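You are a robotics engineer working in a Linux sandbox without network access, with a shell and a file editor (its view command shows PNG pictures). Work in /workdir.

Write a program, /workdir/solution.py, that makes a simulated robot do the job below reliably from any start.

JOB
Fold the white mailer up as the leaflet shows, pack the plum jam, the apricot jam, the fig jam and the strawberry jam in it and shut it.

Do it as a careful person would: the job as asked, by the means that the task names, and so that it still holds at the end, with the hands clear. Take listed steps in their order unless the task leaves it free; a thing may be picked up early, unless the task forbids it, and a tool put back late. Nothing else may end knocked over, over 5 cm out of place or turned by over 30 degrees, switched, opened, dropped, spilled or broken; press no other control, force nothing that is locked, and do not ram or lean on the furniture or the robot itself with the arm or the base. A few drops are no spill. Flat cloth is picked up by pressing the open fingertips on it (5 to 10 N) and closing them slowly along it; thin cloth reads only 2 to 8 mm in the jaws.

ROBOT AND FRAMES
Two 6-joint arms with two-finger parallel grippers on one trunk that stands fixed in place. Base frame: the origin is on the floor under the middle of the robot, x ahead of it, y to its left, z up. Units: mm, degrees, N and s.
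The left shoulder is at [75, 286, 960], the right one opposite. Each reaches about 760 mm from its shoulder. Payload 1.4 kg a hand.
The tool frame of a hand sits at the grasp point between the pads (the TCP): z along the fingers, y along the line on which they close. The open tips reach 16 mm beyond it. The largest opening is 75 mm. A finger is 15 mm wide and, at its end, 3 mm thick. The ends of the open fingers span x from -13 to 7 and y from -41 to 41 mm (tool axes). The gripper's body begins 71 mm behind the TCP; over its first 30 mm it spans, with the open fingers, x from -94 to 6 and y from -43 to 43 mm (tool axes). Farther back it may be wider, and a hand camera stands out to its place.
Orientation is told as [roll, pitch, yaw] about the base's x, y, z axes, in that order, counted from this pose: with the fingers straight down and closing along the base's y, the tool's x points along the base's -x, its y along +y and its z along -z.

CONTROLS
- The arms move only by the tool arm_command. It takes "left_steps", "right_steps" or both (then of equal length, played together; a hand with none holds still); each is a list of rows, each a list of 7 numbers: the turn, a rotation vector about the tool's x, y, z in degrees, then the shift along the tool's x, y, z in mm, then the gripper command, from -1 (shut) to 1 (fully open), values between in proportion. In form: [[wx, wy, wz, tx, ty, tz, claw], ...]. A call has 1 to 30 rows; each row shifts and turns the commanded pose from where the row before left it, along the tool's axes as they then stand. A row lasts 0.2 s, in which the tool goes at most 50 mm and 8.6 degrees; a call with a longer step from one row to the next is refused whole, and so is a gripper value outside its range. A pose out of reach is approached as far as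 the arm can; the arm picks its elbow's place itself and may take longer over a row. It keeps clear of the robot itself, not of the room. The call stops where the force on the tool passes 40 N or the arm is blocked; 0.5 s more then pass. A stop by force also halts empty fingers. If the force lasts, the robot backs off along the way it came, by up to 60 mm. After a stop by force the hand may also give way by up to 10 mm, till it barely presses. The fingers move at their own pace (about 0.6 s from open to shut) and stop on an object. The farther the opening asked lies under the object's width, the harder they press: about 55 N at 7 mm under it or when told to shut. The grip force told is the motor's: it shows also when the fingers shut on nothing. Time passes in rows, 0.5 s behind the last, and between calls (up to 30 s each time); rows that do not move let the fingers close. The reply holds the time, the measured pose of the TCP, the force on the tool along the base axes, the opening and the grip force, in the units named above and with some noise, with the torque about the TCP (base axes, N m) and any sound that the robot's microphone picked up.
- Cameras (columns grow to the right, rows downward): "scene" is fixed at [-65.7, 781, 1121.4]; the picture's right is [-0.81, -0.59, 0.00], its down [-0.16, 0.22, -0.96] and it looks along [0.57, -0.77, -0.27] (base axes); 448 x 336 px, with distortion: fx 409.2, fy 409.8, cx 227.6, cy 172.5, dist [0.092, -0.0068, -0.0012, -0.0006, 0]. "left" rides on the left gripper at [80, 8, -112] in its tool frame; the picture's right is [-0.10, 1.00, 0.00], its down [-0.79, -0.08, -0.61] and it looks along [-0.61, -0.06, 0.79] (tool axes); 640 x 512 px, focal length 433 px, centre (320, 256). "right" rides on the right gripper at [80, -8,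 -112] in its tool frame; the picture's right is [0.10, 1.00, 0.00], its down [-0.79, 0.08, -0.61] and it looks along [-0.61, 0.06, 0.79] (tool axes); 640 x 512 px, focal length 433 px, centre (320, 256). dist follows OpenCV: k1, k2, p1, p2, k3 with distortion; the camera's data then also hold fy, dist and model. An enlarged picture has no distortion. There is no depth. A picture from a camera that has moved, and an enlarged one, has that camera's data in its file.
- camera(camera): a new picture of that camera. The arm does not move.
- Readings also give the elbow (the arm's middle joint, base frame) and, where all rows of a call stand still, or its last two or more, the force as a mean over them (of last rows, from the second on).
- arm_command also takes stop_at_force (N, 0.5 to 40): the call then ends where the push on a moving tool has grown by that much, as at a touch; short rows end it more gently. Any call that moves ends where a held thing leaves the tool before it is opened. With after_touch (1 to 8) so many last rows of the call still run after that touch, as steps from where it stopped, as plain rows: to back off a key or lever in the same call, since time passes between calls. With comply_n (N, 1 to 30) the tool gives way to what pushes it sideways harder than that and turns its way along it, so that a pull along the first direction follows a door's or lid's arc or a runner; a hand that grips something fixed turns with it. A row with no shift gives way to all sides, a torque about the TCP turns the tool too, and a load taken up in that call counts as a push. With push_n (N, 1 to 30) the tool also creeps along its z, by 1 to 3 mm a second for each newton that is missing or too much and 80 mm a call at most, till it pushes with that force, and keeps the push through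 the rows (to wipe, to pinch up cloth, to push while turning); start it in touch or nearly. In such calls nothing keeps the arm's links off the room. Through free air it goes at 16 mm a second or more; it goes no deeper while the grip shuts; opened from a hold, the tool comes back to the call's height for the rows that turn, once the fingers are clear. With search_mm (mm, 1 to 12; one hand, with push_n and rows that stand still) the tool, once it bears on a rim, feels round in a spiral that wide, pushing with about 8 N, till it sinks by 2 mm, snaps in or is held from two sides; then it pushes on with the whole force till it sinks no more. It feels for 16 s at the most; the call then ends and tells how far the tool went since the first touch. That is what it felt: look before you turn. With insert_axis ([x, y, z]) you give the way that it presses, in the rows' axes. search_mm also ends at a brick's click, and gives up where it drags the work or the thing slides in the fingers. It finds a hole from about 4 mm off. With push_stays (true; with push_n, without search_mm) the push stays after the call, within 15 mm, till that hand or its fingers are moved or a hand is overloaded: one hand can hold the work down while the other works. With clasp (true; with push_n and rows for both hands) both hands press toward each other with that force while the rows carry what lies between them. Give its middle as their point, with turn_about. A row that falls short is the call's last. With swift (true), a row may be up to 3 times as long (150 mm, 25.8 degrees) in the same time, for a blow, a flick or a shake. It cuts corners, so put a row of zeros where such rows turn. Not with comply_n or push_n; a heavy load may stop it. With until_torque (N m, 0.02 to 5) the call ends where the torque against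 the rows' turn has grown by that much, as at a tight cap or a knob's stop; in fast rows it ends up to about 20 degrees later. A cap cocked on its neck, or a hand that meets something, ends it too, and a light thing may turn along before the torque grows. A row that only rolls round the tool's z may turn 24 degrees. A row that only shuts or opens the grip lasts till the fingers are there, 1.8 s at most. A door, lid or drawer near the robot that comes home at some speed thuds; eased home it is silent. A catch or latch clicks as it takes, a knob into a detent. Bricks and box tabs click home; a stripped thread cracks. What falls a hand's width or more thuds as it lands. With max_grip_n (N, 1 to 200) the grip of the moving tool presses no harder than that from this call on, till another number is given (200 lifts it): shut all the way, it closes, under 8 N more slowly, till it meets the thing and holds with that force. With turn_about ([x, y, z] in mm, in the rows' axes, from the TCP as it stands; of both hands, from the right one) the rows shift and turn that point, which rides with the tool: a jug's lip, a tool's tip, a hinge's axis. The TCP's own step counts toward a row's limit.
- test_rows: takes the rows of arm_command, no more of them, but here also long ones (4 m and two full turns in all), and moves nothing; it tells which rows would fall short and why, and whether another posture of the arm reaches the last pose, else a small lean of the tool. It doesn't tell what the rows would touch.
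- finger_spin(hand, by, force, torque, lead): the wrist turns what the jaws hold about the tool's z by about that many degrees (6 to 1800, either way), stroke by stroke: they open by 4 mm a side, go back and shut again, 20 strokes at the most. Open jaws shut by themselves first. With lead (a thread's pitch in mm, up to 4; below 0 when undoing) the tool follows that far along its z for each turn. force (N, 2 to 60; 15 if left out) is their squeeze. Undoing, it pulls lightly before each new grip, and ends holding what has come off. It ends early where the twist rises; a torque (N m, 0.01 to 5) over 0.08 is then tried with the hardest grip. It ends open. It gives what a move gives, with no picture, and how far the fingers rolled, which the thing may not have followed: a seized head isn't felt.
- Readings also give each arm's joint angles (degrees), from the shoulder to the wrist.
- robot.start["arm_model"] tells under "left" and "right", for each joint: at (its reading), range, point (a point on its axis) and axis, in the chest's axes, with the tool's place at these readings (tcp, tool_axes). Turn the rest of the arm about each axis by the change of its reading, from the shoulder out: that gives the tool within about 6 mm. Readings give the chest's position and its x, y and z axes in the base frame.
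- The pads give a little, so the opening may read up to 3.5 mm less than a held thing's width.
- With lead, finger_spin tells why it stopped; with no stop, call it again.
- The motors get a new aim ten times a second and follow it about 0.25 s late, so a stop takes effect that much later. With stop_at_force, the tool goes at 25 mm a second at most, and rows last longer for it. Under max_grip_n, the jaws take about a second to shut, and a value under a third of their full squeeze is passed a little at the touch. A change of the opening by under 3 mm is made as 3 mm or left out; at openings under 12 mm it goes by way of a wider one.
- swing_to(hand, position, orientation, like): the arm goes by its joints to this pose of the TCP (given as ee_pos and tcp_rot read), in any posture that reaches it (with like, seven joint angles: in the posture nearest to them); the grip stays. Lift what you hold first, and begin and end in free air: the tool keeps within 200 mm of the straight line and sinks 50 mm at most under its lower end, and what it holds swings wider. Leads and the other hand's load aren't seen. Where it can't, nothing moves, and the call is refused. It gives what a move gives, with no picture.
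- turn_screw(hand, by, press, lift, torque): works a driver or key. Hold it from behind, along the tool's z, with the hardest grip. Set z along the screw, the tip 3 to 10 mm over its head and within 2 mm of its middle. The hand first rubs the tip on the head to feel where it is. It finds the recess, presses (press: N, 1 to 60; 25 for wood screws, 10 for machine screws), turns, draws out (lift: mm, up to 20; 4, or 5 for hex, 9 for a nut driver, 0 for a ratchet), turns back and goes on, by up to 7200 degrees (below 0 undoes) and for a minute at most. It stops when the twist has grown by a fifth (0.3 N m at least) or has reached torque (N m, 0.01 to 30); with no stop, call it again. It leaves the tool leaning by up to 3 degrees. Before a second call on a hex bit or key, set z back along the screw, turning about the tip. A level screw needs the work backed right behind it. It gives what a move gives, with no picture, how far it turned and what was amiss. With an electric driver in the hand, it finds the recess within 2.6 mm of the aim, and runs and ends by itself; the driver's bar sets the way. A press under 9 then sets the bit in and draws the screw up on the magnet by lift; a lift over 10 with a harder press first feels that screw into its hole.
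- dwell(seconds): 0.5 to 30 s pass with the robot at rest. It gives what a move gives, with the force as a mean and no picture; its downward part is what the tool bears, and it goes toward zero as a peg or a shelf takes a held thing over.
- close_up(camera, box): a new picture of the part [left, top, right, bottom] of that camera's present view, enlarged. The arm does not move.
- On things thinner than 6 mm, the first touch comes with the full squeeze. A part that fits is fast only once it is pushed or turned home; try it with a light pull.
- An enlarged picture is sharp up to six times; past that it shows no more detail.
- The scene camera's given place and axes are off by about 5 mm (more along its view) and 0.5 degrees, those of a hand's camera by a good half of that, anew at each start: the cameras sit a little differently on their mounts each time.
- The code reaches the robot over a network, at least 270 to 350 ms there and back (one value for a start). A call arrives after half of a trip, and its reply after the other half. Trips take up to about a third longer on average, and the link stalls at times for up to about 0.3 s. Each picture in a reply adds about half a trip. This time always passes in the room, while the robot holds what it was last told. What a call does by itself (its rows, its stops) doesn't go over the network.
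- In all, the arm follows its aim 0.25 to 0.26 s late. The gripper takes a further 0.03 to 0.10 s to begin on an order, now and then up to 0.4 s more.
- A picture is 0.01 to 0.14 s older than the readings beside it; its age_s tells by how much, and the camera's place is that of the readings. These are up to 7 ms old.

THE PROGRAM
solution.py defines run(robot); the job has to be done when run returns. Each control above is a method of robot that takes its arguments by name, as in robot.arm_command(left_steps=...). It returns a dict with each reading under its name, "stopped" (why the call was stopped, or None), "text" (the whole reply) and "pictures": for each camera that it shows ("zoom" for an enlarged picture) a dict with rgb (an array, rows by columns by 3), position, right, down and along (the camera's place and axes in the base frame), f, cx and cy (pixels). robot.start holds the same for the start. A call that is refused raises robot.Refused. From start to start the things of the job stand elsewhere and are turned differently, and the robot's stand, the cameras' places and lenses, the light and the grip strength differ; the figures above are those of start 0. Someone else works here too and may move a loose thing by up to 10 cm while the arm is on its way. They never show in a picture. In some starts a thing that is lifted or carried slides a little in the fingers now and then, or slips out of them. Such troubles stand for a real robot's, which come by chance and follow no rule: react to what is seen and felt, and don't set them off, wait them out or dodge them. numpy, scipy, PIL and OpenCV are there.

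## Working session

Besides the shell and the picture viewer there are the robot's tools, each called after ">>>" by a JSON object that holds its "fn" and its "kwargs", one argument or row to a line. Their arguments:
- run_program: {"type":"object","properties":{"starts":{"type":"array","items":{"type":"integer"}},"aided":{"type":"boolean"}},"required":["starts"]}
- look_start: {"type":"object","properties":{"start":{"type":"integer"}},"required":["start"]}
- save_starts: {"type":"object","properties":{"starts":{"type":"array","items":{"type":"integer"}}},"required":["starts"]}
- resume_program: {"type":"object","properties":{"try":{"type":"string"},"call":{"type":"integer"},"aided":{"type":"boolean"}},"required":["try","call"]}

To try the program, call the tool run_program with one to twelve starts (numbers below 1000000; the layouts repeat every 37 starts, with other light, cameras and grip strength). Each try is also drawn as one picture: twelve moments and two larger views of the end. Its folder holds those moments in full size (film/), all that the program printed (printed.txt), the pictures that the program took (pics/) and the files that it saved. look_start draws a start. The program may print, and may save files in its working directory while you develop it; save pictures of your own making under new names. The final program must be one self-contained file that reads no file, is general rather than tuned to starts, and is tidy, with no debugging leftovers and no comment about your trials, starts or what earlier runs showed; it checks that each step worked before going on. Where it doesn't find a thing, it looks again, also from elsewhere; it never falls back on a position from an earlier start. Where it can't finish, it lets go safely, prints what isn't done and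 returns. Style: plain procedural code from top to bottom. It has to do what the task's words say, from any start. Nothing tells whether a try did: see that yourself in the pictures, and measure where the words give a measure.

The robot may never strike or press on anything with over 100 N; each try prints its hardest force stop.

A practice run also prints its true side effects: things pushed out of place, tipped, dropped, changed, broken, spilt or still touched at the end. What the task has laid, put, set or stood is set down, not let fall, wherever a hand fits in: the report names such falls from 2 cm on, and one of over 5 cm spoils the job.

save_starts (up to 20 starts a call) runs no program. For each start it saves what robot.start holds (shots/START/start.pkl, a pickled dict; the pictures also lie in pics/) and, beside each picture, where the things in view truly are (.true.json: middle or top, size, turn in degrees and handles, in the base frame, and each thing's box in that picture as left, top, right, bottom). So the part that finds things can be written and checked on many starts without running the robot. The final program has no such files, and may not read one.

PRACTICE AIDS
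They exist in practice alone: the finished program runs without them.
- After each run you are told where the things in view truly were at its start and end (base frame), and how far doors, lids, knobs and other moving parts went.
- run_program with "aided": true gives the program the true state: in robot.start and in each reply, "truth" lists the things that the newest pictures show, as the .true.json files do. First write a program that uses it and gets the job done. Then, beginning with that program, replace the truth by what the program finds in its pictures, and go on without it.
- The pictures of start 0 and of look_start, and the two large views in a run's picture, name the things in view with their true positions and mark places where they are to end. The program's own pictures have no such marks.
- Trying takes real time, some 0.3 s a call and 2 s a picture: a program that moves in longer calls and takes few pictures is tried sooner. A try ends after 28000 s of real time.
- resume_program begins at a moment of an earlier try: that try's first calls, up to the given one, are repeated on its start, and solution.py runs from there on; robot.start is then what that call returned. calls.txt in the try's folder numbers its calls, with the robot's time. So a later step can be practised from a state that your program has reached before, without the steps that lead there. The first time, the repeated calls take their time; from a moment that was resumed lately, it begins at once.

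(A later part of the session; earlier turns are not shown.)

```bash
cd /workdir && cat src/c_est.py
```

```text
# ---------------------------------------------------------------- what is known, and how well
# One vector S.x with its covariance S.P holds, for each arm, how the true joints differ from their readings and
# how the camera sits; then the mailer's place on the table and the angle of each crease.

OFFSET, FLEX, SLACK, LAG, PLAY, MOUNT = (np.arange(a, b) for a, b in ((0, 6), (6, 10), (10, 12), (12, 18), (18, 24), (24, 30)))
ARM = {'left': np.arange(30), 'right': 30 + np.arange(30)}
BOX = 60 + np.arange(3)
FOLD = {name: 63 + k for k, name in enumerate(CREASES)}
PLAY_SPREAD = 0.22
ARM_SPREAD = np.r_[[1.5, 2, 2, 2, 2, 2], [0.15, 0.3, 0.6, 0.6], [0.4, 0.4], [0.25] + [0.1] * 5, [PLAY_SPREAD] * 6,
                   [2.5, 2, 3, 0.3, 0.3, 0.3]]


def begin_estimate():
    S.x = np.zeros(63 + len(CREASES))
    S.x[BOX] = 420, 200, 0
    S.P = np.diag(np.r_[ARM_SPREAD, ARM_SPREAD, [200, 200, 90], np.zeros(len(CREASES))] ** 2)


def expect(index, value, spread):
    """Replaces what was known about these numbers."""
    S.x[index] = value
    S.P[index, :] = 0
    S.P[:, index] = 0
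    S.P[index, index] = np.square(spread)


def doubt(index, spread):
    S.P[index, index] += np.square(spread)


def folds(x):
    return {name: x[k] for name, k in FOLD.items()}


def fold(name):
    return S.x[FOLD[name]]


def spread(name):
    return np.sqrt(S.P[FOLD[name], FOLD[name]])


def box_frame(x):
    return np.array([*x[BOX[:2]], TABLE]), rot(x[BOX[2]] * UP)


def world(point):
    origin, A = box_frame(S.x)
    return origin + np.asarray(point, float) @ A.T


def joint_error(x, hand, load, way):
    """True minus read joint angles, under these gravity torques and after moving this way."""
    a = x[ARM[hand]]
    return (a[OFFSET] + a[PLAY] + a[LAG] * way + np.r_[0, a[FLEX], 0] * load
            + np.r_[0, 0, 0, a[SLACK], 0] * np.tanh(load / 0.1))


def read_joints(hand):
    roll, pitch, yaw = S.reading[hand + '_tcp_rot']
    R = rot([0, 0, yaw]) @ rot([0, pitch, 0]) @ rot([roll, 0, 0]) @ tool_axes(0)
    return joints_for(hand, np.array(S.reading[hand + '_ee_pos'], float), R)[0]


def true_pose(hand):
    q = read_joints(hand)
    return chain(hand, q + joint_error(S.x, hand, gravity(hand, q), S.way[hand]))[:2]


def fingertips(hand):
    p, R = true_pose(hand)
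    return p + TIP * R[:, 2]


def gap(hand):
    return S.reading[hand + '_finger_gap']


def update(residuals, prior, free, scale, noise):
    """Moves S.x to where it best explains residuals(x), outliers aside; returns the covariance there."""
    mean, P = prior
    free = free[np.diag(P)[free] > 1e-8]
    for _ in range(2):
        r = residuals(S.x)
        J = np.zeros((len(r), len(mean)))
        for k in free:
            x = S.x.copy()
            x[k] += 0.01
            J[:, k] = (residuals(x) - r) / 0.01
        weighted = J.T / (noise ** 2 * (1 + (r / scale) ** 2))
        posterior = np.linalg.solve(np.eye(len(mean)) + P @ weighted @ J, P)
        S.x = mean + posterior @ weighted @ (J @ (S.x - mean) - r)
    return (posterior + posterior.T) / 2


# ---------------------------------------------------------------- pictures

FINGER = np.array([(x, y, z) for z, back, thick in ((16, -4, 3), (-11, -23, 7), (-37, -42, 18), (-51, -58, 25), (-62, -75, 25))
                   for x in (back, 6) for y in (0, thick)], float)


def camera_mount(x, hand):
    """The camera's place and its right, down and along axes in the tool's frame."""
    s = SIDE[hand]
    along = np.array([-0.6095, -0.0597 * s, 0.7906])
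    right = np.array([-0.0975 * s, 0.9952, 0.0])
    a = x[ARM[hand]][MOUNT]
    return a[:3] + [80, 7.85 * s, -111.45], rot(a[3:]) @ np.column_stack([right, np.cross(along, right), along])


def camera_pose(x, view):
    p, R = chain(view.hand, view.q + joint_error(x, view.hand, view.load, view.way))[:2]
    place, axes = camera_mount(x, view.hand)
    return p + R @ place, R @ axes


def project(view, camera, points):
    local = (points - camera[0]) @ camera[1]
    return view.centre + view.f * local[..., :2] / np.maximum(local[..., 2:], 1.0)


def rays(view, camera, pixels):
    flat = (pixels - view.centre) / view.f
    return np.concatenate([flat, np.ones_like(flat[..., :1])], axis=-1) @ camera[1].T


def sample(image, pixels):
    """The image's values at these pixels, zero beyond its border."""
    pixels = np.float32(pixels)
    if not len(pixels):
        return np.zeros(pixels.shape[:-1] + image.shape[2:])
    values = cv2.remap(image, pixels.reshape(len(pixels), -1, 2), None, cv2.INTER_LINEAR)
    return values.reshape(pixels.shape[:-1] + image.shape[2:])


def make_view(hand, picture):
    """A hand camera's picture with the state of the arms."""
    q, other = read_joints(hand), OTHER[hand]
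    return prepared(SimpleNamespace(hand=hand, q=q, load=gravity(hand, q), way=S.way[hand].copy(), gap=gap(hand), rgb=picture['rgb'],
                                    f=picture['f'], centre=np.array([picture['cx'], picture['cy']]) - 0.5,
                                    other=bulk(other, *true_pose(other), gap(other))))


def prepared(view):
    """Adds to a view where neither hand hides anything, and its log brightness and warmth."""
    view.clear = np.ones(view.rgb.shape[:2], np.float32)
    view.clear[385:] = 0
    for s in (1, -1):
        finger = project(view, camera_mount(S.x, view.hand), (FINGER + [0, view.gap / 2, 0]) * [1, s, 1])
        for k in range(0, len(FINGER) - 4, 4):
            cv2.fillConvexPoly(view.clear, cv2.convexHull(np.int32(finger[k:k + 8])), 0)
    camera = camera_pose(S.x, view)
    for ball, pixel in zip(view.other, project(view, camera, view.other[:, :3])):
        depth = (ball[:3] - camera[0]) @ camera[1][:, 2]
        if depth > 40:
            cv2.circle(view.clear, np.int32(pixel).tolist(), int((ball[3] + 4) * view.f / depth), 0, -1)
    view.clear = cv2.erode(view.clear, np.ones((15, 15)), borderValue=0)
    logs = np.log(cv2.GaussianBlur(view.rgb.astype(np.float32), (0, 0), 0.7) + 12)
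    bright = logs.mean(axis=2)
    view.tones = np.dstack([bright - np.percentile(bright[:385], 92), logs[..., 0] - logs[..., 2]])
    return view


def look(hand):
    return make_view(hand, S.robot.camera(camera=hand)['pictures'][hand])


def fit_fingertips(views):
    """Finds how the camera sits on its gripper from where the open fingertips show in these views."""
    view = views[0]
    grey = np.percentile([v.rgb.mean(axis=2) for v in views], 70, axis=0).astype(np.float32)
    tips = np.array([[5.7, s * (view.gap / 2 + 2), 15.6] for s in (1, -1)])
    seen = []
    for u, v in np.int32(project(view, camera_mount(S.x, view.hand), tips)) - 25:
        patch = cv2.resize(grey[v:v + 60, u:u + 50], None, fx=4, fy=4)
        dark = patch < (np.percentile(patch[-30:], 10) + np.median(patch[:40])) / 2
        labels = cv2.connectedComponents(np.uint8(dark))[1]
        rows, columns = np.nonzero(labels == np.bincount(labels[-8:][dark[-8:]], minlength=1).argmax())
        seen.append([u + columns[rows < rows.min() + 10].mean() / 4 - 0.4, v + rows.min() / 4 - 0.5])
    S.P = update(lambda x: (project(view, camera_mount(x, view.hand), tips) - seen).ravel(),
                 (S.x, S.P), ARM[view.hand][MOUNT], 25, 1.0)


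def panel_poses(x):
    origin, A = box_frame(x)
    frames = panel_frames(folds(x))
    return np.array([A @ frames[name][0] for name in PANELS]), np.array([origin + A @ frames[name][1] for name in PANELS])


def on_panels(poses, panel, points):
    return np.einsum('nij,nj->ni', poses[0][panel], points) + poses[1][panel]


def first_panel(poses, eye, directions):
    """For each ray the number of the panel that it meets first, or -1, and how far along the ray that is."""
    starts = np.einsum('kj,kji->ki', eye - poses[1], poses[0])[:, None]
    along = directions @ poses[0]
    depth = -starts[..., 2] / np.where(np.abs(along[..., 2]) < 1e-9, 1e-9, along[..., 2])
    cell = np.int32(np.clip((starts[..., :2] + depth[..., None] * along[..., :2] + [130.25, 230.25]) * 2, 0, [859, 919]))
    depth[(RASTER[cell[..., 1], cell[..., 0]] != np.arange(len(PANELS))[:, None]) | (depth < 0)] = np.inf
    return np.where(np.isfinite(depth.min(axis=0)), depth.argmin(axis=0), -1), depth.min(axis=0)


def outline(x, view, whole=False):
    """The places where the view should show white card end, at the table or at a brown cut edge.

    Each has its panel, its point there, its pixel and the picture's direction away from the white.
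    With whole, those that the gripper hides or that lie beyond the picture are kept.
    """
    camera, poses = camera_pose(x, view), panel_poses(x)
    panel, cut = EDGES[:, 0].astype(int), EDGES[:, 5] > 0
    facing = np.sign(np.sum((camera[0] - poses[1]) * poses[0][:, :, 2], axis=1))
    near = np.c_[EDGES[:, 1:3], facing[panel] * CARD / 2]
    far, outward = near * [1, 1, -1], np.c_[EDGES[:, 3:5], np.zeros(len(EDGES))]

    def pixels(points):
        return project(view, camera, on_panels(poses, panel, points))

    def first(at):
        return first_panel(poses, camera[0], rays(view, camera, at))

    at, behind = pixels(near), pixels(far)
    normal = (pixels(near + np.cross(outward, UP)) - at)[:, ::-1] * [1, -1]
    normal /= np.linalg.norm(normal, axis=1, keepdims=True) + 1e-9
    normal *= np.sign(np.sum(normal * (pixels(near + outward) - at), axis=1, keepdims=True))
    stripe = cut & (np.sum((behind - at) * normal, axis=1) > 1.5)
    depth = (on_panels(poses, panel, near) - camera[0]) @ camera[1][:, 2]
    middle = (at + behind) / 2
    shown = (depth > 30) & (first(middle)[1] > depth - 1.5)
    inside, inside_depth = first(middle - 4 * normal)
    outside, outside_depth = first(np.where(stripe[:, None], behind, middle) + 4 * normal)
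    own = shown & (inside == panel) & (stripe & (outside_depth > depth - 6) | (outside < 0))
    beyond = shown & stripe & (outside >= 0) & (outside_depth > depth + 6)
    panel, points = np.r_[panel[own], panel[beyond]], np.r_[near[own], far[beyond]]
    at, normal = np.r_[at[own], behind[beyond]], np.r_[normal[own], -normal[beyond]]
    use = whole | (sample(view.clear, at) > 0.99)
    return SimpleNamespace(panel=panel[use], points=points[use], at=at[use], normal=normal[use])


def contrast(view, at, normal):
    """How much the picture turns from white to brown or dark across these places; 1 is a clear edge."""
    (bright, warm), (bright_out, warm_out) = (np.moveaxis(sample(view.tones, at + d * normal), -1, 0) for d in (-1.5, 1.5))
    white = np.clip((0.55 - np.minimum(warm, sample(view.tones, at - 3.5 * normal)[..., 1])) / 0.2, 0, 1) * np.clip((bright + 1.3) / 0.4, 0, 1)
    return white * np.maximum((warm_out - warm) / 0.25 + np.clip(bright - bright_out - 0.1, 0, 0.5), 0)


def contrast_along(view, edges, steps):
    normal = edges.normal[:, None]
    return contrast(view, edges.at[:, None] + steps[:, None] * normal, normal)


def support(x, view):
    """How well the view bears this state out: outline that shows counts for it, outline that does not against it."""
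    edges = outline(x, view)
    if not len(edges.at):
        return 0.0
    steps = np.arange(-3.0, 3.1)
    return np.sum((np.minimum(contrast_along(view, edges, steps), 1) * (1 - 0.1 * np.abs(steps))).max(axis=1) - 0.35)


def search_pose(view, span, turn):
    """The mailer's pose, within span and turn of the estimate, whose outline the view shows best."""
    camera, edges = camera_pose(S.x, view), outline(S.x, view, whole=True)
    origin = box_frame(S.x)[0]
    points = on_panels(panel_poses(S.x), edges.panel, edges.points) - origin
    bins = np.degrees(np.arctan2(edges.normal[:, 1], edges.normal[:, 0]))
    pixels = np.dstack(np.meshgrid(np.arange(0.0, 640), np.arange(0.0, 386)))
    maps = [np.minimum(contrast(view, pixels, heading(a)[:2]), 1) * view.clear[:386] for a in range(0, 360, 30)]
    best = np.zeros(3)
    for cell, spans, turns in ((span / 9, span, turn), (span / 30, span / 6, min(span / 15, turn))):
        blur = int(cell * view.f / np.linalg.norm(origin - camera[0])) // 2 * 2 + 3
        wide = np.pad([(cv2.blur(cv2.dilate(m, np.ones((blur, blur))), (blur, blur)) - 0.35) * view.clear[:386] for m in maps],
                      ((0, 0), (1, 1), (1, 1)))
        shifts = best[:2] + np.reshape(np.meshgrid(*[np.arange(-spans, spans + 0.01, cell)] * 2), (2, -1)).T
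        results = []
        for angle in best[2] + np.linspace(-turns, turns, 2 * int(turns / cell * 2.5) + 1):
            at = project(view, camera, origin + points @ rot(angle * UP).T + np.c_[shifts, np.zeros(len(shifts))][:, None])
            at = np.int32(np.clip(at + 1.5, 0, [641, 387]))
            scores = wide[np.int32(np.round((bins - angle) / 30)) % 12, at[..., 1], at[..., 0]].sum(axis=1)
            scores -= 6 * (np.sum(shifts ** 2, axis=1) / span ** 2 + (angle / turn) ** 2)
            results.append((scores.max(), *shifts[scores.argmax()], angle))
        best = np.array(max(results)[1:])
    return S.x[BOX] + best


def search_fold(view, k, mean, spread):
    """The angle of one crease that the view bears out best."""
    def score(angle):
        x = S.x.copy()
        x[k] = angle
        return support(x, view) - ((angle - mean) / spread) ** 2

    reach = min(3 * spread, 110)
    angles = mean + np.linspace(-reach, reach, 2 * int(reach / 2.5) + 1)
    return max(np.minimum(angles, 92) if k == FOLD['lid'] else angles, key=score)


def match_edges(view, reach):
    """Finds the mailer's outline within reach pixels of where it should be."""
    edges = outline(S.x, view)
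    edges.tried = edges.panel
    if len(edges.at) < 15:
        return None
    steps = np.arange(-reach - 0.5, reach + 0.51, 0.5)
    line = contrast_along(view, edges, steps)
    k, rows = (np.minimum(line, 1.5) + 0.1 * line - 0.3 * np.abs(steps) / reach)[:, 1:-1].argmax(axis=1) + 1, np.arange(len(line))
    before, peak, after = line[rows, k - 1], line[rows, k], line[rows, k + 1]
    offset = steps[k] + 0.25 * np.clip((before - after) / np.minimum(before - 2 * peak + after, -1e-6), -2, 2)
    edges.at += offset[:, None] * edges.normal
    for name in ('panel', 'points', 'at', 'normal'):
        setattr(edges, name, getattr(edges, name)[peak > 0.35])
    return edges if len(edges.at) >= 12 else None


def edge_residuals(x, view, edges):
    at = project(view, camera_pose(x, view), on_panels(panel_poses(x), edges.panel, edges.points))
    return np.sum((at - edges.at) * edges.normal, axis=1)


def jump_to(view, pose, free):
    """Moves the estimate till the view shows the mailer as at this pose; returns the prior that goes with that.

    Where the errors of the arm cannot explain so long a jump, the mailer has been moved.
    """
    corners = np.array([[u, v, z] for u in (-80, 120) for v in (-120, 120) for z in (0.0, 60.0)])

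    def corner_places(x):
        (origin, A), (eye, axes) = box_frame(x), camera_pose(x, view)
        return ((origin + corners @ A.T - eye) @ axes).ravel()

    mean, P = S.x, S.P.copy()
    found = mean.copy()
    found[BOX] = pose
    for moved in (False, True):
        S.x = found
        P[BOX, BOX] += moved * np.square([60.0, 60.0, 15.0])
        update(lambda x: corner_places(x) - corner_places(found), (mean, P), free, 1e3, 2.0)
        jump = (S.x - mean)[free]
        if jump @ np.linalg.pinv(P[np.ix_(free, free)]) @ jump < 25:
            break
    return mean, P


def fit_view(view, span=20.0, turn=6.0):
    """Refines the estimate by one view, searching within span and turn of it.

    Returns the share of the outline in view that fits. A crease that was in doubt stays so unless its panel fits.
    """
    free = np.r_[ARM[view.hand], BOX, list(FOLD.values())]
    unsure = [name for name in CREASES if spread(name) > 3]
    rough = bool(np.diag(S.P)[ARM[view.hand][OFFSET]][3:].sum() > 9)
    mean, P = prior = jump_to(view, search_pose(view, span, turn), free)
    for reach in (30, 24, 18, 14) * rough + (10, 6, 3):
        edges = match_edges(view, reach)
        if edges is None:
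            return 0.0
        S.P = update(lambda x: edge_residuals(x, view, edges), prior, free, max(reach / 3, 1.2), max(reach / 2, 2.5))
        for k in [FOLD[name] for name in unsure if reach == 10]:
            S.x[k] = search_fold(view, k, mean[k], np.sqrt(P[k, k]))
    fitting = edges.panel[np.abs(edge_residuals(S.x, view, edges)) < 2]
    for name in unsure:
        k = FOLD[name]
        if np.isin(fitting, family(name)).sum() < max(5, 0.4 * np.isin(edges.tried, family(name)).sum()):
            expect(k, mean[k], np.sqrt(P[k, k]))
    return len(fitting) / max(len(edges.tried), 40)


def best_fit(view, searches):
    """Fits a view by one (start, span, turn) after another till it fits well, and tells whether it does.

    The wider a search is, the better its fit has to be to count.
    """
    x, P = S.x, S.P
    best = (0.4, x, P)
    for start, span, turn in searches:
        S.x, S.P = x.copy(), P.copy()
        S.x[BOX] = start
        share = fit_view(view, span, turn)
        if share > best[0] + 0.17 * (span > 20):
            best = (share, S.x, S.P)
        if best[0] > 0.6:
            break
    S.x, S.P = best[1:]
    return S.x is not x
```

```bash
cd /workdir && cat src/d_move.py
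```

```text
# ---------------------------------------------------------------- moving

def aim(pose, grip, force=(0, 0, 0), off=(0, 0, TIP), shut=False):
    """A way point: the true pose, the opening, and the force to give there at a point of the tool.

    With shut the jaws are told to close all the way, and the opening is the one that they should stop at.
    """
    return SimpleNamespace(p=np.asarray(pose[0], float), R=pose[1], grip=grip, force=np.asarray(force, float),
                           off=np.asarray(off, float), shut=shut)


def at(point, axes, grip=0.0, finger=0, force=(0, 0, 0), shut=False):
    """A way point told in the mailer's frame: where the fingertips are, or the inner edge of one of them."""
    A = box_frame(S.x)[1]
    R = A @ axes
    off = [0, finger * (grip / 2 + 0.7), TIP]
    return aim((world(point) - R @ off, R), grip, A @ np.asarray(force, float), off, shut)


def on(panel, angles, point, axes, grip, force=(0, 0, 0), shut=False):
    """A way point that rides with a panel when the creases stand at these angles; told as for the flat blank."""
    R, t = panel_frames({**folds(S.x), **angles})[panel]
    return at(t + R @ np.asarray(point, float), R @ axes, grip, 0, force, shut)


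def shifted(point, shift):
    return aim((point.p + shift, point.R), point.grip, shut=point.shut)


def take_reading(reply):
    """Keeps a reply, and follows the way that each joint last moved and what that does to its play."""
    S.reading = reply
    S.clicked |= 'click' in reply['text']
    for hand in SIDE:
        q = read_joints(hand)
        kept = np.ones(len(S.x))
        kept[ARM[hand][PLAY]] = np.exp(-np.abs(q - S.joints[hand]) / 30)
        S.x = S.x * kept
        S.P = S.P * np.outer(kept, kept) + np.diag((1 - kept ** 2) * PLAY_SPREAD ** 2)
        S.way[hand] = np.clip(S.way[hand] + (q - S.joints[hand]) / 0.4, -1, 1)
        S.joints[hand] = q


def felt(hand):
    return np.linalg.norm(S.reading[hand + '_contact_force'])


def squeeze(hand):
    return S.reading[hand + '_finger_force']


def forget_aim(hand):
    """After a stop the commanded pose is no longer known, and is reckoned from the readings."""
    q = read_joints(hand)
    p, _, points, axes = chain(hand, q)
    load = torques(points, axes, p, S.reading[hand + '_contact_force']) + axes @ S.reading[hand + '_ft_torque']
    S.command[hand], S.reckoned[hand] = chain(hand, q - MOTOR_GIVE * load)[:2], True
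    S.aim[hand] = aim(true_pose(hand), S.aim[hand].grip, shut=S.aim[hand].shut)


def claw(point):
    return -1.0 if point.shut else float(np.clip(point.grip / 37.5 - 1, -1, 1))


def rows_through(hand, points):
    """Rows for arm_command, with the arm's errors and its give under each point's force allowed for."""
    rows, way, last = [], S.way[hand], joints_for(hand, S.aim[hand].p, S.aim[hand].R)[0]
    for point in points:
        q = joints_for(hand, point.p, point.R)[0]
        way, last = np.clip(way + (q - last) / 0.4, -1, 1), q
        give = np.degrees(torques(*chain(hand, q)[2:], point.p + point.R @ point.off, point.force) / JOINT_STIFFNESS)
        p, R = chain(hand, q - joint_error(S.x, hand, gravity(hand, q), way) + give + FRICTION_LAG * way)[:2]
        p0, R0 = S.command[hand]
        turn, shift = rot_vector(R0.T @ R), p - p0
        count = int(max(np.linalg.norm(turn) / 8.5, np.linalg.norm(shift) / 49)) + 1
        for k in range(count):
            rows.append([*(turn / count).tolist(), *((R0 @ rot(turn * k / count)).T @ shift / count).tolist(), claw(point)])
        S.command[hand], S.aim[hand] = (p, R), point
    return rows


def between(last, points, step):
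    """The way points with straight steps of at most this length filled in."""
    out = []
    for point in points:
        turn = rot_vector(last.R.T @ point.R)
        count = int(max(np.linalg.norm(point.p - last.p) / step, np.linalg.norm(turn) / min(7, step / 2),
                        np.linalg.norm(point.force - last.force) / 3)) + 1
        for share in np.arange(1, count + 1) / count:
            p, grip, force, off = (a + (b - a) * share for a, b in (
                (last.p, point.p), (last.grip, point.grip), (last.force, point.force), (last.off, point.off)))
            out.append(aim((p, last.R @ rot(turn * share)), grip, force, off, point.shut))
        last = point
    return out


def send(rows, grip_limit=None):
    """Runs these rows of each hand."""
    limit = {'max_grip_n': grip_limit} if grip_limit else {}
    take_reading(S.robot.arm_command(**{hand + '_steps': own for hand, own in rows.items()}, **limit))
    for hand in SIDE:
        if S.reading['stopped'] or f'{hand} hand out of reach' in S.reading['text']:
            forget_aim(hand)


def drive(ways, step=30.0, rest=1, grip_limit=None):
    """Takes one hand or both through their way points, with some rows of rest at the end.

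    A hand that holds the mailer down takes up its push again after a stop. Card that comes out of the jaws is no
    reason to give up, as long as no jar is being carried.
    """
    ways = {hand: between(S.aim[hand], points, step) for hand, points in ways.items()}
    if min(margin(hand, point.p, point.R) for hand, points in ways.items() for point in points) < -1:
        raise Upset('a way point is out of reach')
    count = max(map(len, ways.values())) + rest
    ways = {hand: points + points[-1:] * (count - len(points)) for hand, points in ways.items()}
    done = 0
    while done < count:
        for hand, point in S.holding.items():
            if hand not in ways and S.aim[hand] is not point:
                send({hand: rows_through(hand, [point])})
        rows = {hand: rows_through(hand, points[done:done + 24])[:30] for hand, points in ways.items()}
        length, aims = max(map(len, rows.values())), dict(S.aim)
        send({hand: own + [[0.0] * 6 + own[-1][6:]] * (length - len(own)) for hand, own in rows.items()}, grip_limit)
        row = re.search(r'stopped in row (\d+).*left the tool', S.reading['text'])
        if row and not S.carrying:
            done += max(int(row[1]) - 1, 1)
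        elif S.reading['stopped'] or any(np.linalg.norm(S.aim[hand].p - aims[hand].p) > 20 for hand in ways):
            raise Upset('the arm was stopped')
        else:
            done += 24


def move(hand, points, step=30.0, rest=1, grip_limit=None):
    drive({hand: points}, step, rest, grip_limit)


def set_jaws(hand, opening):
    """Moves the jaws alone."""
    last = S.aim[hand]
    S.aim[hand] = aim((last.p, last.R), opening, last.force, last.off)
    send({hand: [[0.0] * 6 + [claw(S.aim[hand])]] * 7}, 200)


# ---------------------------------------------------------------- choosing postures and ways

def card_points(x):
    return on_panels(panel_poses(x), SPOTS[:, 0].astype(int), np.c_[SPOTS[:, 1:], np.zeros(len(SPOTS))])


def bulks(hand, points):
    return np.vstack([bulk(hand, point.p, point.R, point.grip) for point in points])


def to_things(points):
    """How far these points are from the robot's stand, the leaflet, the tray and the jars.

    The leaflet may be anywhere beyond the blank, except where a jar is being fetched from.
    """
    height = points[:, 2] - TABLE
    gaps = [np.maximum(points[:, 0] - 130, height - 130),
            np.maximum(S.far + 0.3 * height - points[:, 0], 110 - np.linalg.norm(points[:, :2] - S.fetching, axis=1))]
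    if S.tray is not None:
        gaps.append(np.maximum(np.abs((points - S.tray[0]) @ S.tray[1])[:, :2].max(axis=1) - 90, height - 12))
    gaps += [np.maximum(np.linalg.norm(points[:, :2] - jar, axis=1) - 28, height - 56) for jar in S.jars]
    return np.min(gaps, axis=0)


def room(hand, point, card, other=None, first=FINGERS):
    """The room that the hand has at a way point. The fingers may touch the card unless first is 0.

    Where the hand presses down, how far that is from the table's edge counts as room too.
    """
    balls = bulk(hand, point.p, point.R, point.grip)
    places, gaps = balls[:, :3], to_things(balls[:, :3])
    gaps[first:] = np.min([gaps[first:], places[first:, 2] - TABLE - 2, cdist(places[first:], card).min(axis=1)], axis=0)
    if other is not None:
        gaps = np.minimum(gaps, (cdist(places, other[:, :3]) - other[:, 3]).min(axis=1) - 32)
    pressing = [point.p[0] + point.R[0] @ [point.off[0], s * point.grip / 2, point.off[2]] - S.edge for s in (1, -1) if point.force[2] < -10]
    return min([np.min(gaps - balls[:, 3]), *pressing])


def easiest(hand, point, options, keys, other=None, further=lambda P: []):
    """Plans a stroke: of the (cost, option) pairs it takes the one whose key way points are best reached and have room.

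    point(option, ...) makes the stroke's way points; keys and further list some, given that function with the option
    filled in. At the further ones the card will have moved. A score of 14 is the best; under 0 the stroke may well fail.
    """
    card, best = card_points(S.x), (-15.0, 0, options[0][1])
    for cost, option in sorted(options, key=lambda pair: pair[0]):
        if 14 - cost <= best[0]:
            break
        P, reach, tight = partial(point, option), 14, 0
        checks = [(key, card) for key in keys(P)] + [(key, [[0, 0, 0]]) for key in further(P)]
        for key, _ in checks:
            spare = margin(hand, key.p, key.R)
            reach = min(reach, spare - 3 * max(4 - spare, 0))
            if reach - cost <= best[0]:
                break
        for key, obstacle in checks:
            if reach + tight - cost <= best[0]:
                break
            tight = min(tight, room(hand, key, obstacle, other) - 8)
        if reach + tight - cost > best[0]:
            best = (reach + tight - cost, cost, option)
    P = partial(point, best[2])
    return SimpleNamespace(hand=hand, score=best[0] + 0.6 * best[1], option=best[2], point=P, bulk=bulks(hand, keys(P) + further(P)))


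def other_hand(hand):
    return bulks(OTHER[hand], [S.aim[OTHER[hand]]])


def swing(hand, start, end):
    """Way points that turn the joints evenly from one way point to another."""
    first, last = joints_for(hand, start.p, start.R)[0], joints_for(hand, end.p, end.R)[0]
    count = int(np.abs(last - first).max() / 5) + 1
    return [aim(chain(hand, q)[:2], end.grip, shut=end.shut) for q in np.linspace(first, last, count + 1)[1:-1]] + [end]


def go(hand, point, rest=1):
    """Goes through free air to a way point, by as high a way as it takes to keep clear."""
    start, card, other, ways = S.aim[hand], card_points(S.x), other_hand(hand), []
    need = min(20, *(room(hand, end, card, other, 0) - 2 for end in (start, point)))
    for lift in (0, 40, 80, 130):
        ends = [shifted(end, UP * min(lift, max(TABLE + 90 + lift - end.p[2], 0))) for end in (start, point)]
        if lift == 0 or all(margin(hand, end.p, end.R) >= min(margin(hand, low.p, low.R), 3) for end, low in zip(ends, (start, point))):
            way = [ends[0], *swing(hand, *ends), point] if lift else swing(hand, start, point)
            ways.append((min(room(hand, step, card, other, 0) for step in way), way))
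            if ways[-1][0] >= need:
                break
    move(hand, max(ways, key=lambda pair: pair[0])[1], rest=rest)
    if S.reckoned[hand]:
        p, R = S.command[hand]
        like = np.insert(joints_for(hand, p, R)[0], 2, 0)
        try:
            take_reading(S.robot.swing_to(hand=hand, position=p.tolist(), orientation=roll_pitch_yaw(R).tolist(), like=like.tolist()))
            S.reckoned[hand] = False
        except S.robot.Refused:
            pass


def park(hand):
    s = SIDE[hand]
    point = aim((np.array([290, 470 * s, 980]), tool_axes(10 * s)), 75)
    if np.linalg.norm(S.aim[hand].p - point.p) > 30:
        go(hand, point)


def withdraw(hand):
    """Lets go of whatever the hand is at, and draws it back along its fingers and up."""
    S.holding.pop(hand, None)
    for _ in range(3):
        last = S.aim[hand] = aim(true_pose(hand), gap(hand))
        if last.p[2] > TABLE + 165:
            return
        eased = aim((last.p + 2 * UP, last.R), min(last.grip + 16, 75))
        back = shifted(eased, 35 * UP - 35 * last.R[:, 2])
        high = shifted(back, UP * max(TABLE + 170 - back.p[2], 0))
        try:
            return move(hand, [eased] * 4 + [point for point in (back, high) if margin(hand, point.p, point.R) > 0], 12, 1, 200)
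        except Upset:
            pass
```

```bash
cd /workdir && cat src/e_find.py
```

```text
# ---------------------------------------------------------------- finding things

JAR_TOP = TABLE + 52
LID_RADIUS = 18.8
YELLOW = np.array([-0.7, 1, -0.3])
# Marks on a jar's outline: how far toward the lid, the radius, the angle from the side that faces the eye, and whether on a rim.
JAR_MARKS = np.array([(*ring, angle, 1) for ring in ((23, LID_RADIUS), (12.8, 19), (-21, 19.5)) for angle in range(-72, 73, 16)]
                     + [(23, LID_RADIUS, angle, 1) for angle in range(116, 245, 16)]
                     + [(along, 21.5 if along < 10 else LID_RADIUS, angle, 0) for along in range(-16, 21, 4) for angle in (-90, 90)])
SEATS = [(29, 32), (29, -32), (-22, 32), (-22, -32)]
LIKELY = [(420, 200), (420, 320), (400, 70), (520, 200), (320, 200)]
SURVEY = [(0, 0, 15, 310), (70, 0, 20, 290), (-70, 0, 20, 290), (0, 0, 35, 290), (60, 80, 25, 290), (-60, -80, 25, 290), (0, 0, 0, 330)]


def vantage(hand, target, yaw, toward, lean, distance):
    """The way point from which the camera sees the target just beyond the fingertips, or nearly; angles count from outward."""
    azimuth = outward(hand, target)
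    R = tool_axes(azimuth + yaw, azimuth + toward, lean)
    for nearer in range(0, 160, 20):
        p = target - nearer * heading(azimuth) - R @ (np.array([80, 0, -111]) + distance * np.array([-0.44, 0, 0.9]))
        if margin(hand, p, R) > 4 and room(hand, aim((p, R), 75), card_points(S.x), other_hand(hand), 0) > 15:
            return aim((p, R), 75)
    return None


def views_of(hand, target, postures):
    """Takes a picture of the target from each of these postures that can be had."""
    for posture in postures:
        point = vantage(hand, target, *posture)
        if point is not None:
            go(hand, point, rest=2)
            yield look(hand)


def follow(view):
    """Fits a view near the estimate, or farther off in case the mailer has been moved."""
    return best_fit(view, [(S.x[BOX], 20, 6), (S.x[BOX], 60, 12), (S.x[BOX], 135, 30)])


def see(view):
    """Follows the mailer in a view after it has been handled."""
    doubt(BOX, (4, 4, 1.5))
    for name, k in FOLD.items():
        if abs(fold(name)) > 10 and name not in S.locked:
            S.P[k, k] = max(S.P[k, k], 2.5 ** 2)
    return follow(view)


def survey(hand, names=()):
    """Looks from above, and then from elsewhere, till the mailer and the angles of these creases have been seen."""
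    if OTHER[hand] not in S.holding:
        park(OTHER[hand])
    for view in views_of(hand, world([40, 0, 20]), SURVEY):
        if see(view) and all(spread(name) < 5 for name in names):
            return
    raise Upset('the mailer cannot be made out')


def check(hand, angles):
    """Sees what a stroke has made of these creases, which should now be near these angles."""
    for name, angle in angles.items():
        expect(FOLD[name], angle, 30)
    if not see(look(hand)) or any(spread(name) > 5 for name in angles):
        survey(hand, angles)


def approach(hand, start):
    """Goes to where a stroke starts, and makes sure from there that the mailer is where it was planned for."""
    if OTHER[hand] not in S.holding:
        park(OTHER[hand])
    planned = start()
    go(hand, planned, rest=2)
    if not see(look(hand)):
        survey(hand)
        go(hand, start())
    if np.linalg.norm(start().p - planned.p) > 25:
        raise Upset('the mailer has been moved')


def locate(targets):
    """Looks for the mailer at these places, whichever way it may lie, and takes the way that two views bear out best."""
    park('right')
    for target in targets:
        views = list(views_of('left', np.array([*target, TABLE]), [(0, 0, 5, 370), (70, 0, 15, 350)]))
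        x, P, found = S.x, S.P, [(60, S.x, S.P)]
        for azimuth in range(0, 360 * bool(views), 40):
            S.x, S.P = x.copy(), P.copy()
            expect(BOX, (*target, azimuth), (200, 200, 90))
            if fit_view(views[0], 170, 20) > 0.5 and all(fit_view(view, 40, 8) > 0.5 for view in views[1:]):
                found.append((sum(support(S.x, view) for view in views), S.x, S.P))
        _, S.x, S.P = max(found, key=lambda fit: fit[0])
        if S.x is not x:
            S.x[BOX[2]] = wrapped(S.x[BOX[2]])
            return
    raise Unfinished('the mailer was not found')


def calibrate(hand):
    """Learns the arm's errors by looking at the flat blank in several postures."""
    middle = world([20, 0, 0])
    middle[0] = np.clip(middle[0], 380, 450)
    if hand == 'left':
        postures = [(80, 0, 15, 240), (60, 90, 25, 240), (0, -90, 25, 240), (-80, 0, 10, 260), (-70, -90, 20, 220), (0, 90, 25, 220),
                    (0, 180, 10, 240), (0, 0, 25, 240)]
    else:
        middle[1] = min(middle[1] - 50, 200)
        postures = [(0, 0, 20, 300), (-90, 0, 30, 240), (-90, 0, 42, 220), (-50, 20, 35, 240), (50, -20, 35, 240), (90, 0, 38, 240)]
    park(OTHER[hand])
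    views = [view for view in views_of(hand, middle, postures) if follow(view)]
    if len(views) < 3:
        raise Unfinished(f'the {hand} camera does not show the blank')
    fit_fingertips(views)


def table_edge_in(view):
    """The x of the farthest line across the bare table at which the colour changes for good, or 0 if there is none."""
    xs = np.arange(120.0, S.x[BOX[0]] - 40, 2)
    x, y = np.meshgrid(xs, np.arange(-500.0, 700, 4))
    grid = np.dstack([x, y, np.full_like(x, TABLE)])
    bare = cdist(grid.reshape(-1, 3), card_points(S.x)[::3]).min(axis=1).reshape(x.shape) > 16
    pixels = project(view, camera_pose(S.x, view), grid)
    tones, seen = sample(view.tones, pixels) / [0.35, 0.2], bare & (sample(view.clear, pixels) > 0.99)
    steps = [np.abs(np.roll(tones, k, axis=1) - np.roll(tones, -k, axis=1)).max(axis=2) for k in (2, 4)]
    seen = np.roll(seen, 4, axis=1) & np.roll(seen, -4, axis=1)
    shares = np.sum(np.clip(np.min(steps, axis=0), 0, 1) * seen, axis=0) / np.maximum(seen.sum(axis=0), 35)
    return xs[4:-4][shares[4:-4] > 0.85].max(initial=0)


def find_table_edge():
    """The x of the table's near edge, looked for on both sides of the blank."""
    edges = []
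    for hand, s in SIDE.items():
        park(OTHER[hand])
        for x, yaw in ((230, 90), (310, 70)):
            target = np.array([x, S.x[BOX[1]] + 150 if s > 0 else -130, TABLE])
            edges += map(table_edge_in, views_of(hand, target, [(s * yaw, 0, 5, 320)]))
    return max(edges, default=0) or card_points(S.x)[:, 0].min() + 30


def lid_scores(view, middle, half):
    """A level millimetre grid round a point, and how much each of its places looks like the middle of an even, yellow disc."""
    steps = np.arange(-half - 32.0, half + 33)
    grid = np.stack(np.broadcast_arrays(middle[0] + steps, middle[1] + steps[:, None], middle[2]), axis=2)
    pixels = project(view, camera_pose(S.x, view), grid)
    colours = cv2.GaussianBlur(np.log(sample(view.rgb.astype(np.float32), pixels) + 12), (0, 0), 0.8)
    seen = sample(view.clear, pixels) > 0.99
    dy, dx = np.gradient(colours, axis=(0, 1))
    slope = np.mean((dx + 1j * dy) ** 2, axis=2)
    edge, yellow = np.abs(slope) / (np.abs(slope) + 0.025 ** 2), colours @ YELLOW
    spokes = np.arange(-30, 31) + 1j * np.arange(-30, 31)[:, None]
    rim, disc, around = np.exp(-(np.abs(spokes) - LID_RADIUS) ** 2), np.abs(spokes) < 16, np.abs(np.abs(spokes) - 26) < 3

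    def total(image, weights):
        return cv2.filter2D(np.float32(image * seen), -1, np.float32(weights), borderType=cv2.BORDER_CONSTANT)

    def mean(image, weights):
        return total(image, weights) / np.maximum(total(1, weights), 0.1 * weights.sum())

    roundness = sum(total(edge * wave(k * np.angle(slope)), rim * wave(2 * k * np.angle(spokes)))
                    for k in (1, 2, 3) for wave in (np.cos, np.sin)) / (3 * rim.sum())
    scores = roundness - 0.3 * mean(edge, disc) + np.clip(mean(yellow, disc) - mean(yellow, around), 0, 0.1)
    return grid[32:-32, 32:-32].reshape(-1, 3), scores[32:-32, 32:-32].ravel()


def lids_in(view, middle, half):
    """The middles of the lids of standing jars that a view shows within so far of a place.

    The round corners of the mailer's flaps look a little like lids, and so does the lid's end of a lying jar.
    """
    (places, scores), lids, eye = lid_scores(view, [*middle[:2], JAR_TOP], half + 18), [], camera_pose(S.x, view)[0]
    while scores.max() > 0.26:
        lid, weak = places[scores.argmax()], scores.max() < 0.4
        scores -= np.interp(np.linalg.norm(places - lid, axis=1), [36, 37, 55, 56], [1, 0.12, 0.12, 0])
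        if np.abs(lid[:2] - middle[:2]).max() > half or first_panel(panel_poses(S.x), eye, lid[None] - eye)[0][0] in family('lid'):
            continue
        if not weak or lying_near(view, np.array([*lid[:2], TABLE + 24, 0]), 51, 180)[0] < 0.58:
            lids.append(lid[:2])
    return lids


def lid_near(view, place):
    """The middle of the lid that a close view shows at about this place, or None. Its size there tells its height."""
    rises, found = np.arange(-20.0, 11), []
    for rise in rises:
        places, scores = lid_scores(view, [*place[:2], JAR_TOP + rise], 32)
        found.append([*places[scores.argmax()], scores.max()])
    lids, scores = np.array(found)[:, :3], np.array(found)[:, 3]
    return np.average(lids, axis=0, weights=np.exp(scores / 0.03 - ((rises + 3) / 8) ** 2)) if scores.max() > 0.22 else None


def packed_jars():
    return [world([*seat, 0])[:2] for seat in SEATS if seat not in S.free]


def check_seats():
    """Sees which seats in the mailer are still free."""
    park('left')
    S.free = SEATS
    for view in islice(views_of('right', world([0, 0, 48]), SURVEY), 3):
        see(view)
        S.free = [seat for seat in S.free if not lids_in(view, world([*seat, 0]), 22)]
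        if not S.free:
            return


def find_jars():
    """Looks over the right half of the table till it has seen all the jars standing that are not packed; gives its views."""
    park('left')
    S.jars, views = [], []
    for posture in ((0, 0, 0, 300), (50, 0, 15, 300), (-50, 0, 15, 300), (0, 0, 30, 300)):
        for place in ((500, -200), (450, -320), (500, -70), (600, -200), (420, 20)):
            for view in views_of('right', np.array([*place, JAR_TOP]), [posture]):
                views.append(view)
                for lid in lids_in(view, place, 270):
                    if all(np.linalg.norm(lid - jar) > 32 for jar in S.jars + packed_jars()):
                        S.jars.append(lid)
                if len(S.jars) >= len(S.free):
                    return views
    return views


def find_tray():
    """Finds the middle and the axes of the square tray from the four jars that stand on it."""
    find_jars()
    if len(S.jars) < 4:
        raise Upset('not all the jars were seen')
    sides = [complex(*(a - b)) for a, b in product(S.jars, S.jars) if 60 < np.linalg.norm(a - b) < 100]
    S.tray = np.array([*np.mean(S.jars, axis=0), TABLE]), rot(np.angle(sum(side ** 4 for side in sides), deg=True) / 4 * UP)


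def lying_scores(view, jars, blur):
    """How well a view bears out that a jar lies at each of these places: x, y, z and the azimuth of its lid."""
    camera = camera_pose(S.x, view)
    colours = cv2.GaussianBlur(np.log(view.rgb.astype(np.float32) + 12), (0, 0), 0.9)
    dy, dx = np.gradient(colours, axis=(0, 1))
    slope = np.mean((dx + 1j * dy) ** 2, axis=2)
    slope *= view.clear / (np.abs(slope) + 0.02 ** 2)
    field = cv2.GaussianBlur(np.float32(np.dstack([slope.real, slope.imag, colours @ YELLOW])), (0, 0), blur)
    along, radius, angle, rim = JAR_MARKS.T
    marks, ways = np.c_[along, radius * cos(angle), radius * sin(angle)], np.c_[1 - rim, -rim * sin(angle), rim * cos(angle)]
    bands = [np.c_[np.full(10, height), marks[:10, 1:]] for height in (18, 0, -14)]
    scores = []
    for some in np.array_split(jars, len(jars) // 20000 + 1):
        axis, to_eye = np.c_[cos(some[:, 3]), sin(some[:, 3]), np.zeros(len(some))], camera[0] - some[:, :3]
        side = np.cross(axis, to_eye)
        side /= np.linalg.norm(side, axis=1)[:, None]
        axes = np.stack([axis, np.cross(side, axis), side], axis=1)
        pixels, ahead, *rings = (project(view, camera, some[:, None, :3] + points @ axes) for points in (marks, marks + ways, *bands))
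        values, way = sample(field, pixels), 2 * np.arctan2(*(ahead - pixels).T[::-1]).T
        edges = -values[..., 0] * np.cos(way) - values[..., 1] * np.sin(way)
        shown = (np.abs(angle) <= 90) | (np.sum(axis * to_eye, axis=1) > 30)[:, None]
        lid, waist, foot = (sample(field, ring)[..., 2].mean(axis=1) for ring in rings)
        scores.append(np.average(edges, axis=1, weights=shown) + np.clip(lid - (waist + foot) / 2, -0.15, 0.15) / 2)
    return np.concatenate(scores)


def lying_near(view, jar, half, turn):
    """The score and the place of the lying jar that fits a view best within so many mm and degrees of this one."""
    stages = [([np.arange(-half, half + 1, 3)] * 2 + [[0], np.arange(-turn, turn + 1, 15)], 2.5)]
    stages += [(np.outer([1, 1, 1.5, 3], step * np.arange(-2, 3)), blur) for step, blur in ((1.5, 1.5), (0.7, 1.0))]
    for steps, blur in stages:
        jars = jar + np.array(list(product(*steps)))
        scores = lying_scores(view, jars, blur)
        jar = jars[scores.argmax()]
    return scores.max(), jar


def find_fallen_jar(views):
    """The place of a jar that lies on its side. What looks most like one in these views is looked at closely."""
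    places = np.array(list(product(np.arange(S.edge, 760, 4), np.arange(-560, 260, 4), [TABLE + 24])))
    places = places[cdist(places[:, :2], [(0, 0), *S.jars, *packed_jars()]).min(axis=1) > 36]
    suspects = []
    for view in views:
        camera = camera_pose(S.x, view)
        seen = (sample(view.clear, project(view, camera, places)) > 0.99) & (np.linalg.norm(places - camera[0], axis=1) < 450)
        jars = np.array([(*place, azimuth) for place in places[seen] for azimuth in range(0, 360, 20)])
        suspects.append(lying_near(view, jars[lying_scores(view, jars, 2.0).argmax()], 0, 0))
    suspects.sort(key=lambda pair: -pair[0])
    suspects = [jar for k, (_, jar) in enumerate(suspects) if all(np.linalg.norm((jar - other)[:2]) > 30 for _, other in suspects[:k])]
    for jar in suspects[:4]:
        postures = [(yaw, 0, lean, 210) for lean in (20, 35) for yaw in (0, 60, -60)]
        fits = [lying_near(view, jar, 30, 180) for view in islice(views_of('right', jar[:3], postures), 3)]
        best, jar = max(fits, key=lambda pair: pair[0], default=(0, jar))
        if best > 0.47 and sum(score > 0.42 and np.abs(wrapped(seen - jar)).max() < 20 for score, seen in fits) >= 2:
            return jar
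    raise Unfinished('a jar was not found')
```

```bash
cd /workdir && cat src/f_place.py
```

```text
# ---------------------------------------------------------------- trying again, and putting the mailer where a stroke can be done

# The flaps that can be raised from flat: a point on the crease, the way that the flap lies from there, and its depth.
FLAPS = {('wing', 1): ((186, 76.7), 90, 51.8), ('wing', -1): ((186, -76.7), -90, 51.8), 'tuck': ((231, 0), 0, 56),
         'front': ((-57.5, 0), 180, 62.5), ('inner', 1): ((0, 158), 90, 58), ('inner', -1): ((0, -158), -90, 58)}
WINGS = [('wing', 1), ('wing', -1)]


def clear_hands():
    for hand in sorted(SIDE, key=lambda hand: hand in S.holding):
        withdraw(hand)


def recover():
    """After an upset: lets go, and sees how things stand."""
    doubt(BOX, (10, 10, 4))
    for hand in SIDE:
        try:
            clear_hands()
            return survey(hand, [name for name in CREASES if spread(name) > 20])
        except Upset:
            pass
    locate([S.x[BOX[:2]], *LIKELY])


def until(done, stroke, what, tries=4):
    """Repeats a stroke, which is told the number of the try, till its work is seen to be done."""
    for attempt in range(tries):
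        if done():
            return
        try:
            stroke(attempt)
        except Upset:
            recover()
    if not done():
        raise Unfinished(what)


def moved_with(points, place):
    """Where points that ride with the mailer come to when it is put at this place: x, y and azimuth."""
    return (points - box_frame(S.x)[0]) @ rot((place[2] - S.x[BOX[2]]) * UP).T + [*place[:2], TABLE]


def leeway(card, place, inset):
    """How far the mailer would be from other things at this place, and from coming within inset of the table's edge."""
    return min(to_things(moved_with(card, place)).min(), place[0] - S.edge - inset + 8)


def route(target):
    """Places for the mailer on its way to the target, bulging out where the straight way is not clear."""
    start, card, routes = S.x[BOX], card_points(S.x), []
    way = np.array([*(target - start)[:2], wrapped(target[2] - start[2])])
    shares = np.linspace(0, 1, int(max(abs(way[2]) / 8, np.linalg.norm(way[:2]) / 30)) + 3)[:, None]
    for bulge in ((0, 0), (0, 40), (-40, 0), (40, 0), (-40, 50), (40, 50), (0, 90), (-50, 100), (50, 100)):
        places = start + shares * way + sin(180 * shares) * [*bulge, 0]
        routes.append((min(5, *(leeway(card, place, 30) for place in places[1:-1])) - np.hypot(*bulge) / 50, places))
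    return max(routes, key=lambda pair: pair[0])[1]


def handles():
    """The flaps that stand firmly enough to drag the mailer by."""
    names = ['front'] if fold('back') > 20 else [*WINGS, 'front', 'tuck']
    return [name for name in names if 55 < fold(name) < 115]


def plan_slide(shift):
    def point(option, z=0, force=0, share=0):
        spot, yaw, lean = option
        azimuth = outward('left', world([*spot, 0])) - S.x[BOX[2]] + yaw
        result = at([*spot, CARD + z], tool_axes(azimuth, azimuth, lean), 70, 0, [0, 0, -force])
        result.p += share * shift
        return result

    options = [(abs(yaw) / 20 + abs(lean - 15) / 8 + np.hypot(spot[0] - 50, spot[1]) / 40, (spot, yaw, lean))
               for spot in product((50, 0, -35), (0, 45, -45)) for yaw in (0, -30, 30) for lean in (5, 15, 25, 35)]
    return easiest('left', point, options, lambda P: [P(0, 14), P(90)], further=lambda P: [P(0, 14, 1), P(90, 0, 1)])


def slide(target):
    """Presses the open fingertips on the flat blank and slides it toward a place; it follows them most of the way."""
    shift = np.array([*(target - S.x[BOX[:2]]), 0])
    P = plan_slide(shift).point
    approach('left', lambda: P(90))
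    move('left', [P(12), P(-1), P(0, 14)], 15, 2)
    way = [P(0, 14, 1), P(4, 0, 1), P(90, 0, 1)]
    S.x[BOX] += 0.7 * shift
    doubt(BOX, (30, 30, 10))
    move('left', way, 10)
    survey('left')


def plan_drag(hand, name, places):
    """Plans a drag through these places, or only through the first ones if the hand cannot follow so far."""
    crease, out, _ = FLAPS[name]

    def point(option, z=0, grip=2, shut=False, place=None):
        flip, slant, _ = option
        result = at([*crease, 22 + z], rot(slant * heading(out)) @ tool_axes(out + 90 * flip), grip, shut=shut)
        if place is not None:
            result.p, result.R = moved_with(result.p, place), rot((place[2] - S.x[BOX[2]]) * UP) @ result.R
        return result

    counts = {max(int(len(places) * share), 2) for share in (1, 0.75, 0.5, 0.3)}
    options = [(20 * (1 - count / len(places)) + abs(slant) / 6, (flip, slant, count))
               for flip in (1, -1) for slant in range(-36, 37, 6) for count in counts]
    return easiest(hand, point, options, lambda P: [P(0, 44), P(65, 44)],
                   further=lambda P: [P(z, place=place) for place in places[P.args[0][2] - 1:0:-2] for z in (0, 65)])


def drag(target):
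    """Drags the mailer by a standing flap toward a place, as far as one grip allows."""
    places = route(target)
    plan = max((plan_drag(hand, name, places) for hand in SIDE for name in handles()),
               key=lambda plan: plan.score + 3 * (plan.hand == 'left'))
    hand, P, places = plan.hand, plan.point, places[1:plan.option[2]]
    approach(hand, lambda: P(65, 44))
    move(hand, [P(0, 44)], 15)
    move(hand, [P(shut=True)], 15, 5, 30)
    if gap(hand) < 1.2:
        raise Upset('the jaws missed the flap')
    doubt(BOX, (30, 30, 10))
    move(hand, [P(2, shut=True, place=place) for place in places], 12, 2)
    S.x[BOX] = places[-1]
    move(hand, [P(), P(0, 40), P(0, 40), P(65, 44)], 15, 2, 200)
    check(hand, {})


def better_place(usual, planner, inset):
    """A place near the usual one at which the planner's strokes score well, or None if the present one will do."""
    x, card = S.x, card_points(S.x)
    usual = np.array([max(usual[0], S.edge + inset), *usual[1:]])

    def remoteness(place):
        return np.linalg.norm(np.array([*(place - usual)[:2], wrapped(place[2] - usual[2])]) / [45, 55, 18])

    def merit(place):
        S.x = x.copy()
        S.x[BOX] = place
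        score = min(planner().score, 11)
        S.x = x
        return score - remoteness(place)

    best, target = merit(x[BOX]) + 2.5 + min(leeway(card, x[BOX], inset), 0), None
    for steps in (product(range(-120, 121, 30), range(-120, 161, 40), range(-60, 61, 15)), product((-15, 0, 15), (-20, 0, 20), (-7, 0, 7))):
        for place in sorted((usual if target is None else target) + np.array(list(steps)), key=remoteness):
            if 11 - remoteness(place) > best and remoteness(place) < max(6 - best / 2, 3) and leeway(card, place, inset) >= 7:
                best, target = max((best, target), (merit(place), place), key=lambda pair: pair[0])
    return target


def push_tray():
    """Pushes the tray a little way off, with the open fingertips at its rim."""
    middle, axes = S.tray
    azimuth = (np.degrees(np.arctan2(axes[1, 0], axes[0, 0])) + 75) % 90 - 75

    def point(lean, ahead, z):
        R = tool_axes(azimuth, azimuth, lean)
        return aim((middle + (ahead - 90) * heading(azimuth) + z * UP - R @ [-7, 0, TIP], R), 70)

    P = easiest('right', point, [(abs(lean - 30) / 5, lean) for lean in range(25, 46, 5)], lambda P: [P(-18, 90), P(-18, 20)]).point
    park('left')
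    go('right', P(-18, 90))
    S.pushed = True
    move('right', [P(-18, 8), P(-18, 8), P(34, 8), P(34, 8), P(18, 8), P(10, 110)], 8)
    find_tray()


def placed_for(usual, planner, inset=45):
    """The planner's plan, after the mailer has been dragged to a better place for it, or the tray pushed off, if need be."""
    for _ in range(4):
        target = better_place(usual, planner, inset) if handles() else None
        if target is None:
            break
        drag(target)
    plan = planner()
    if plan.score < -4 and not S.pushed and cdist([S.tray[0]], card_points(S.x)).min() < 170:
        push_tray()
        return placed_for(usual, planner, inset)
    if plan.score <= -15:
        raise Upset('a stroke cannot be reached')
    return plan
```

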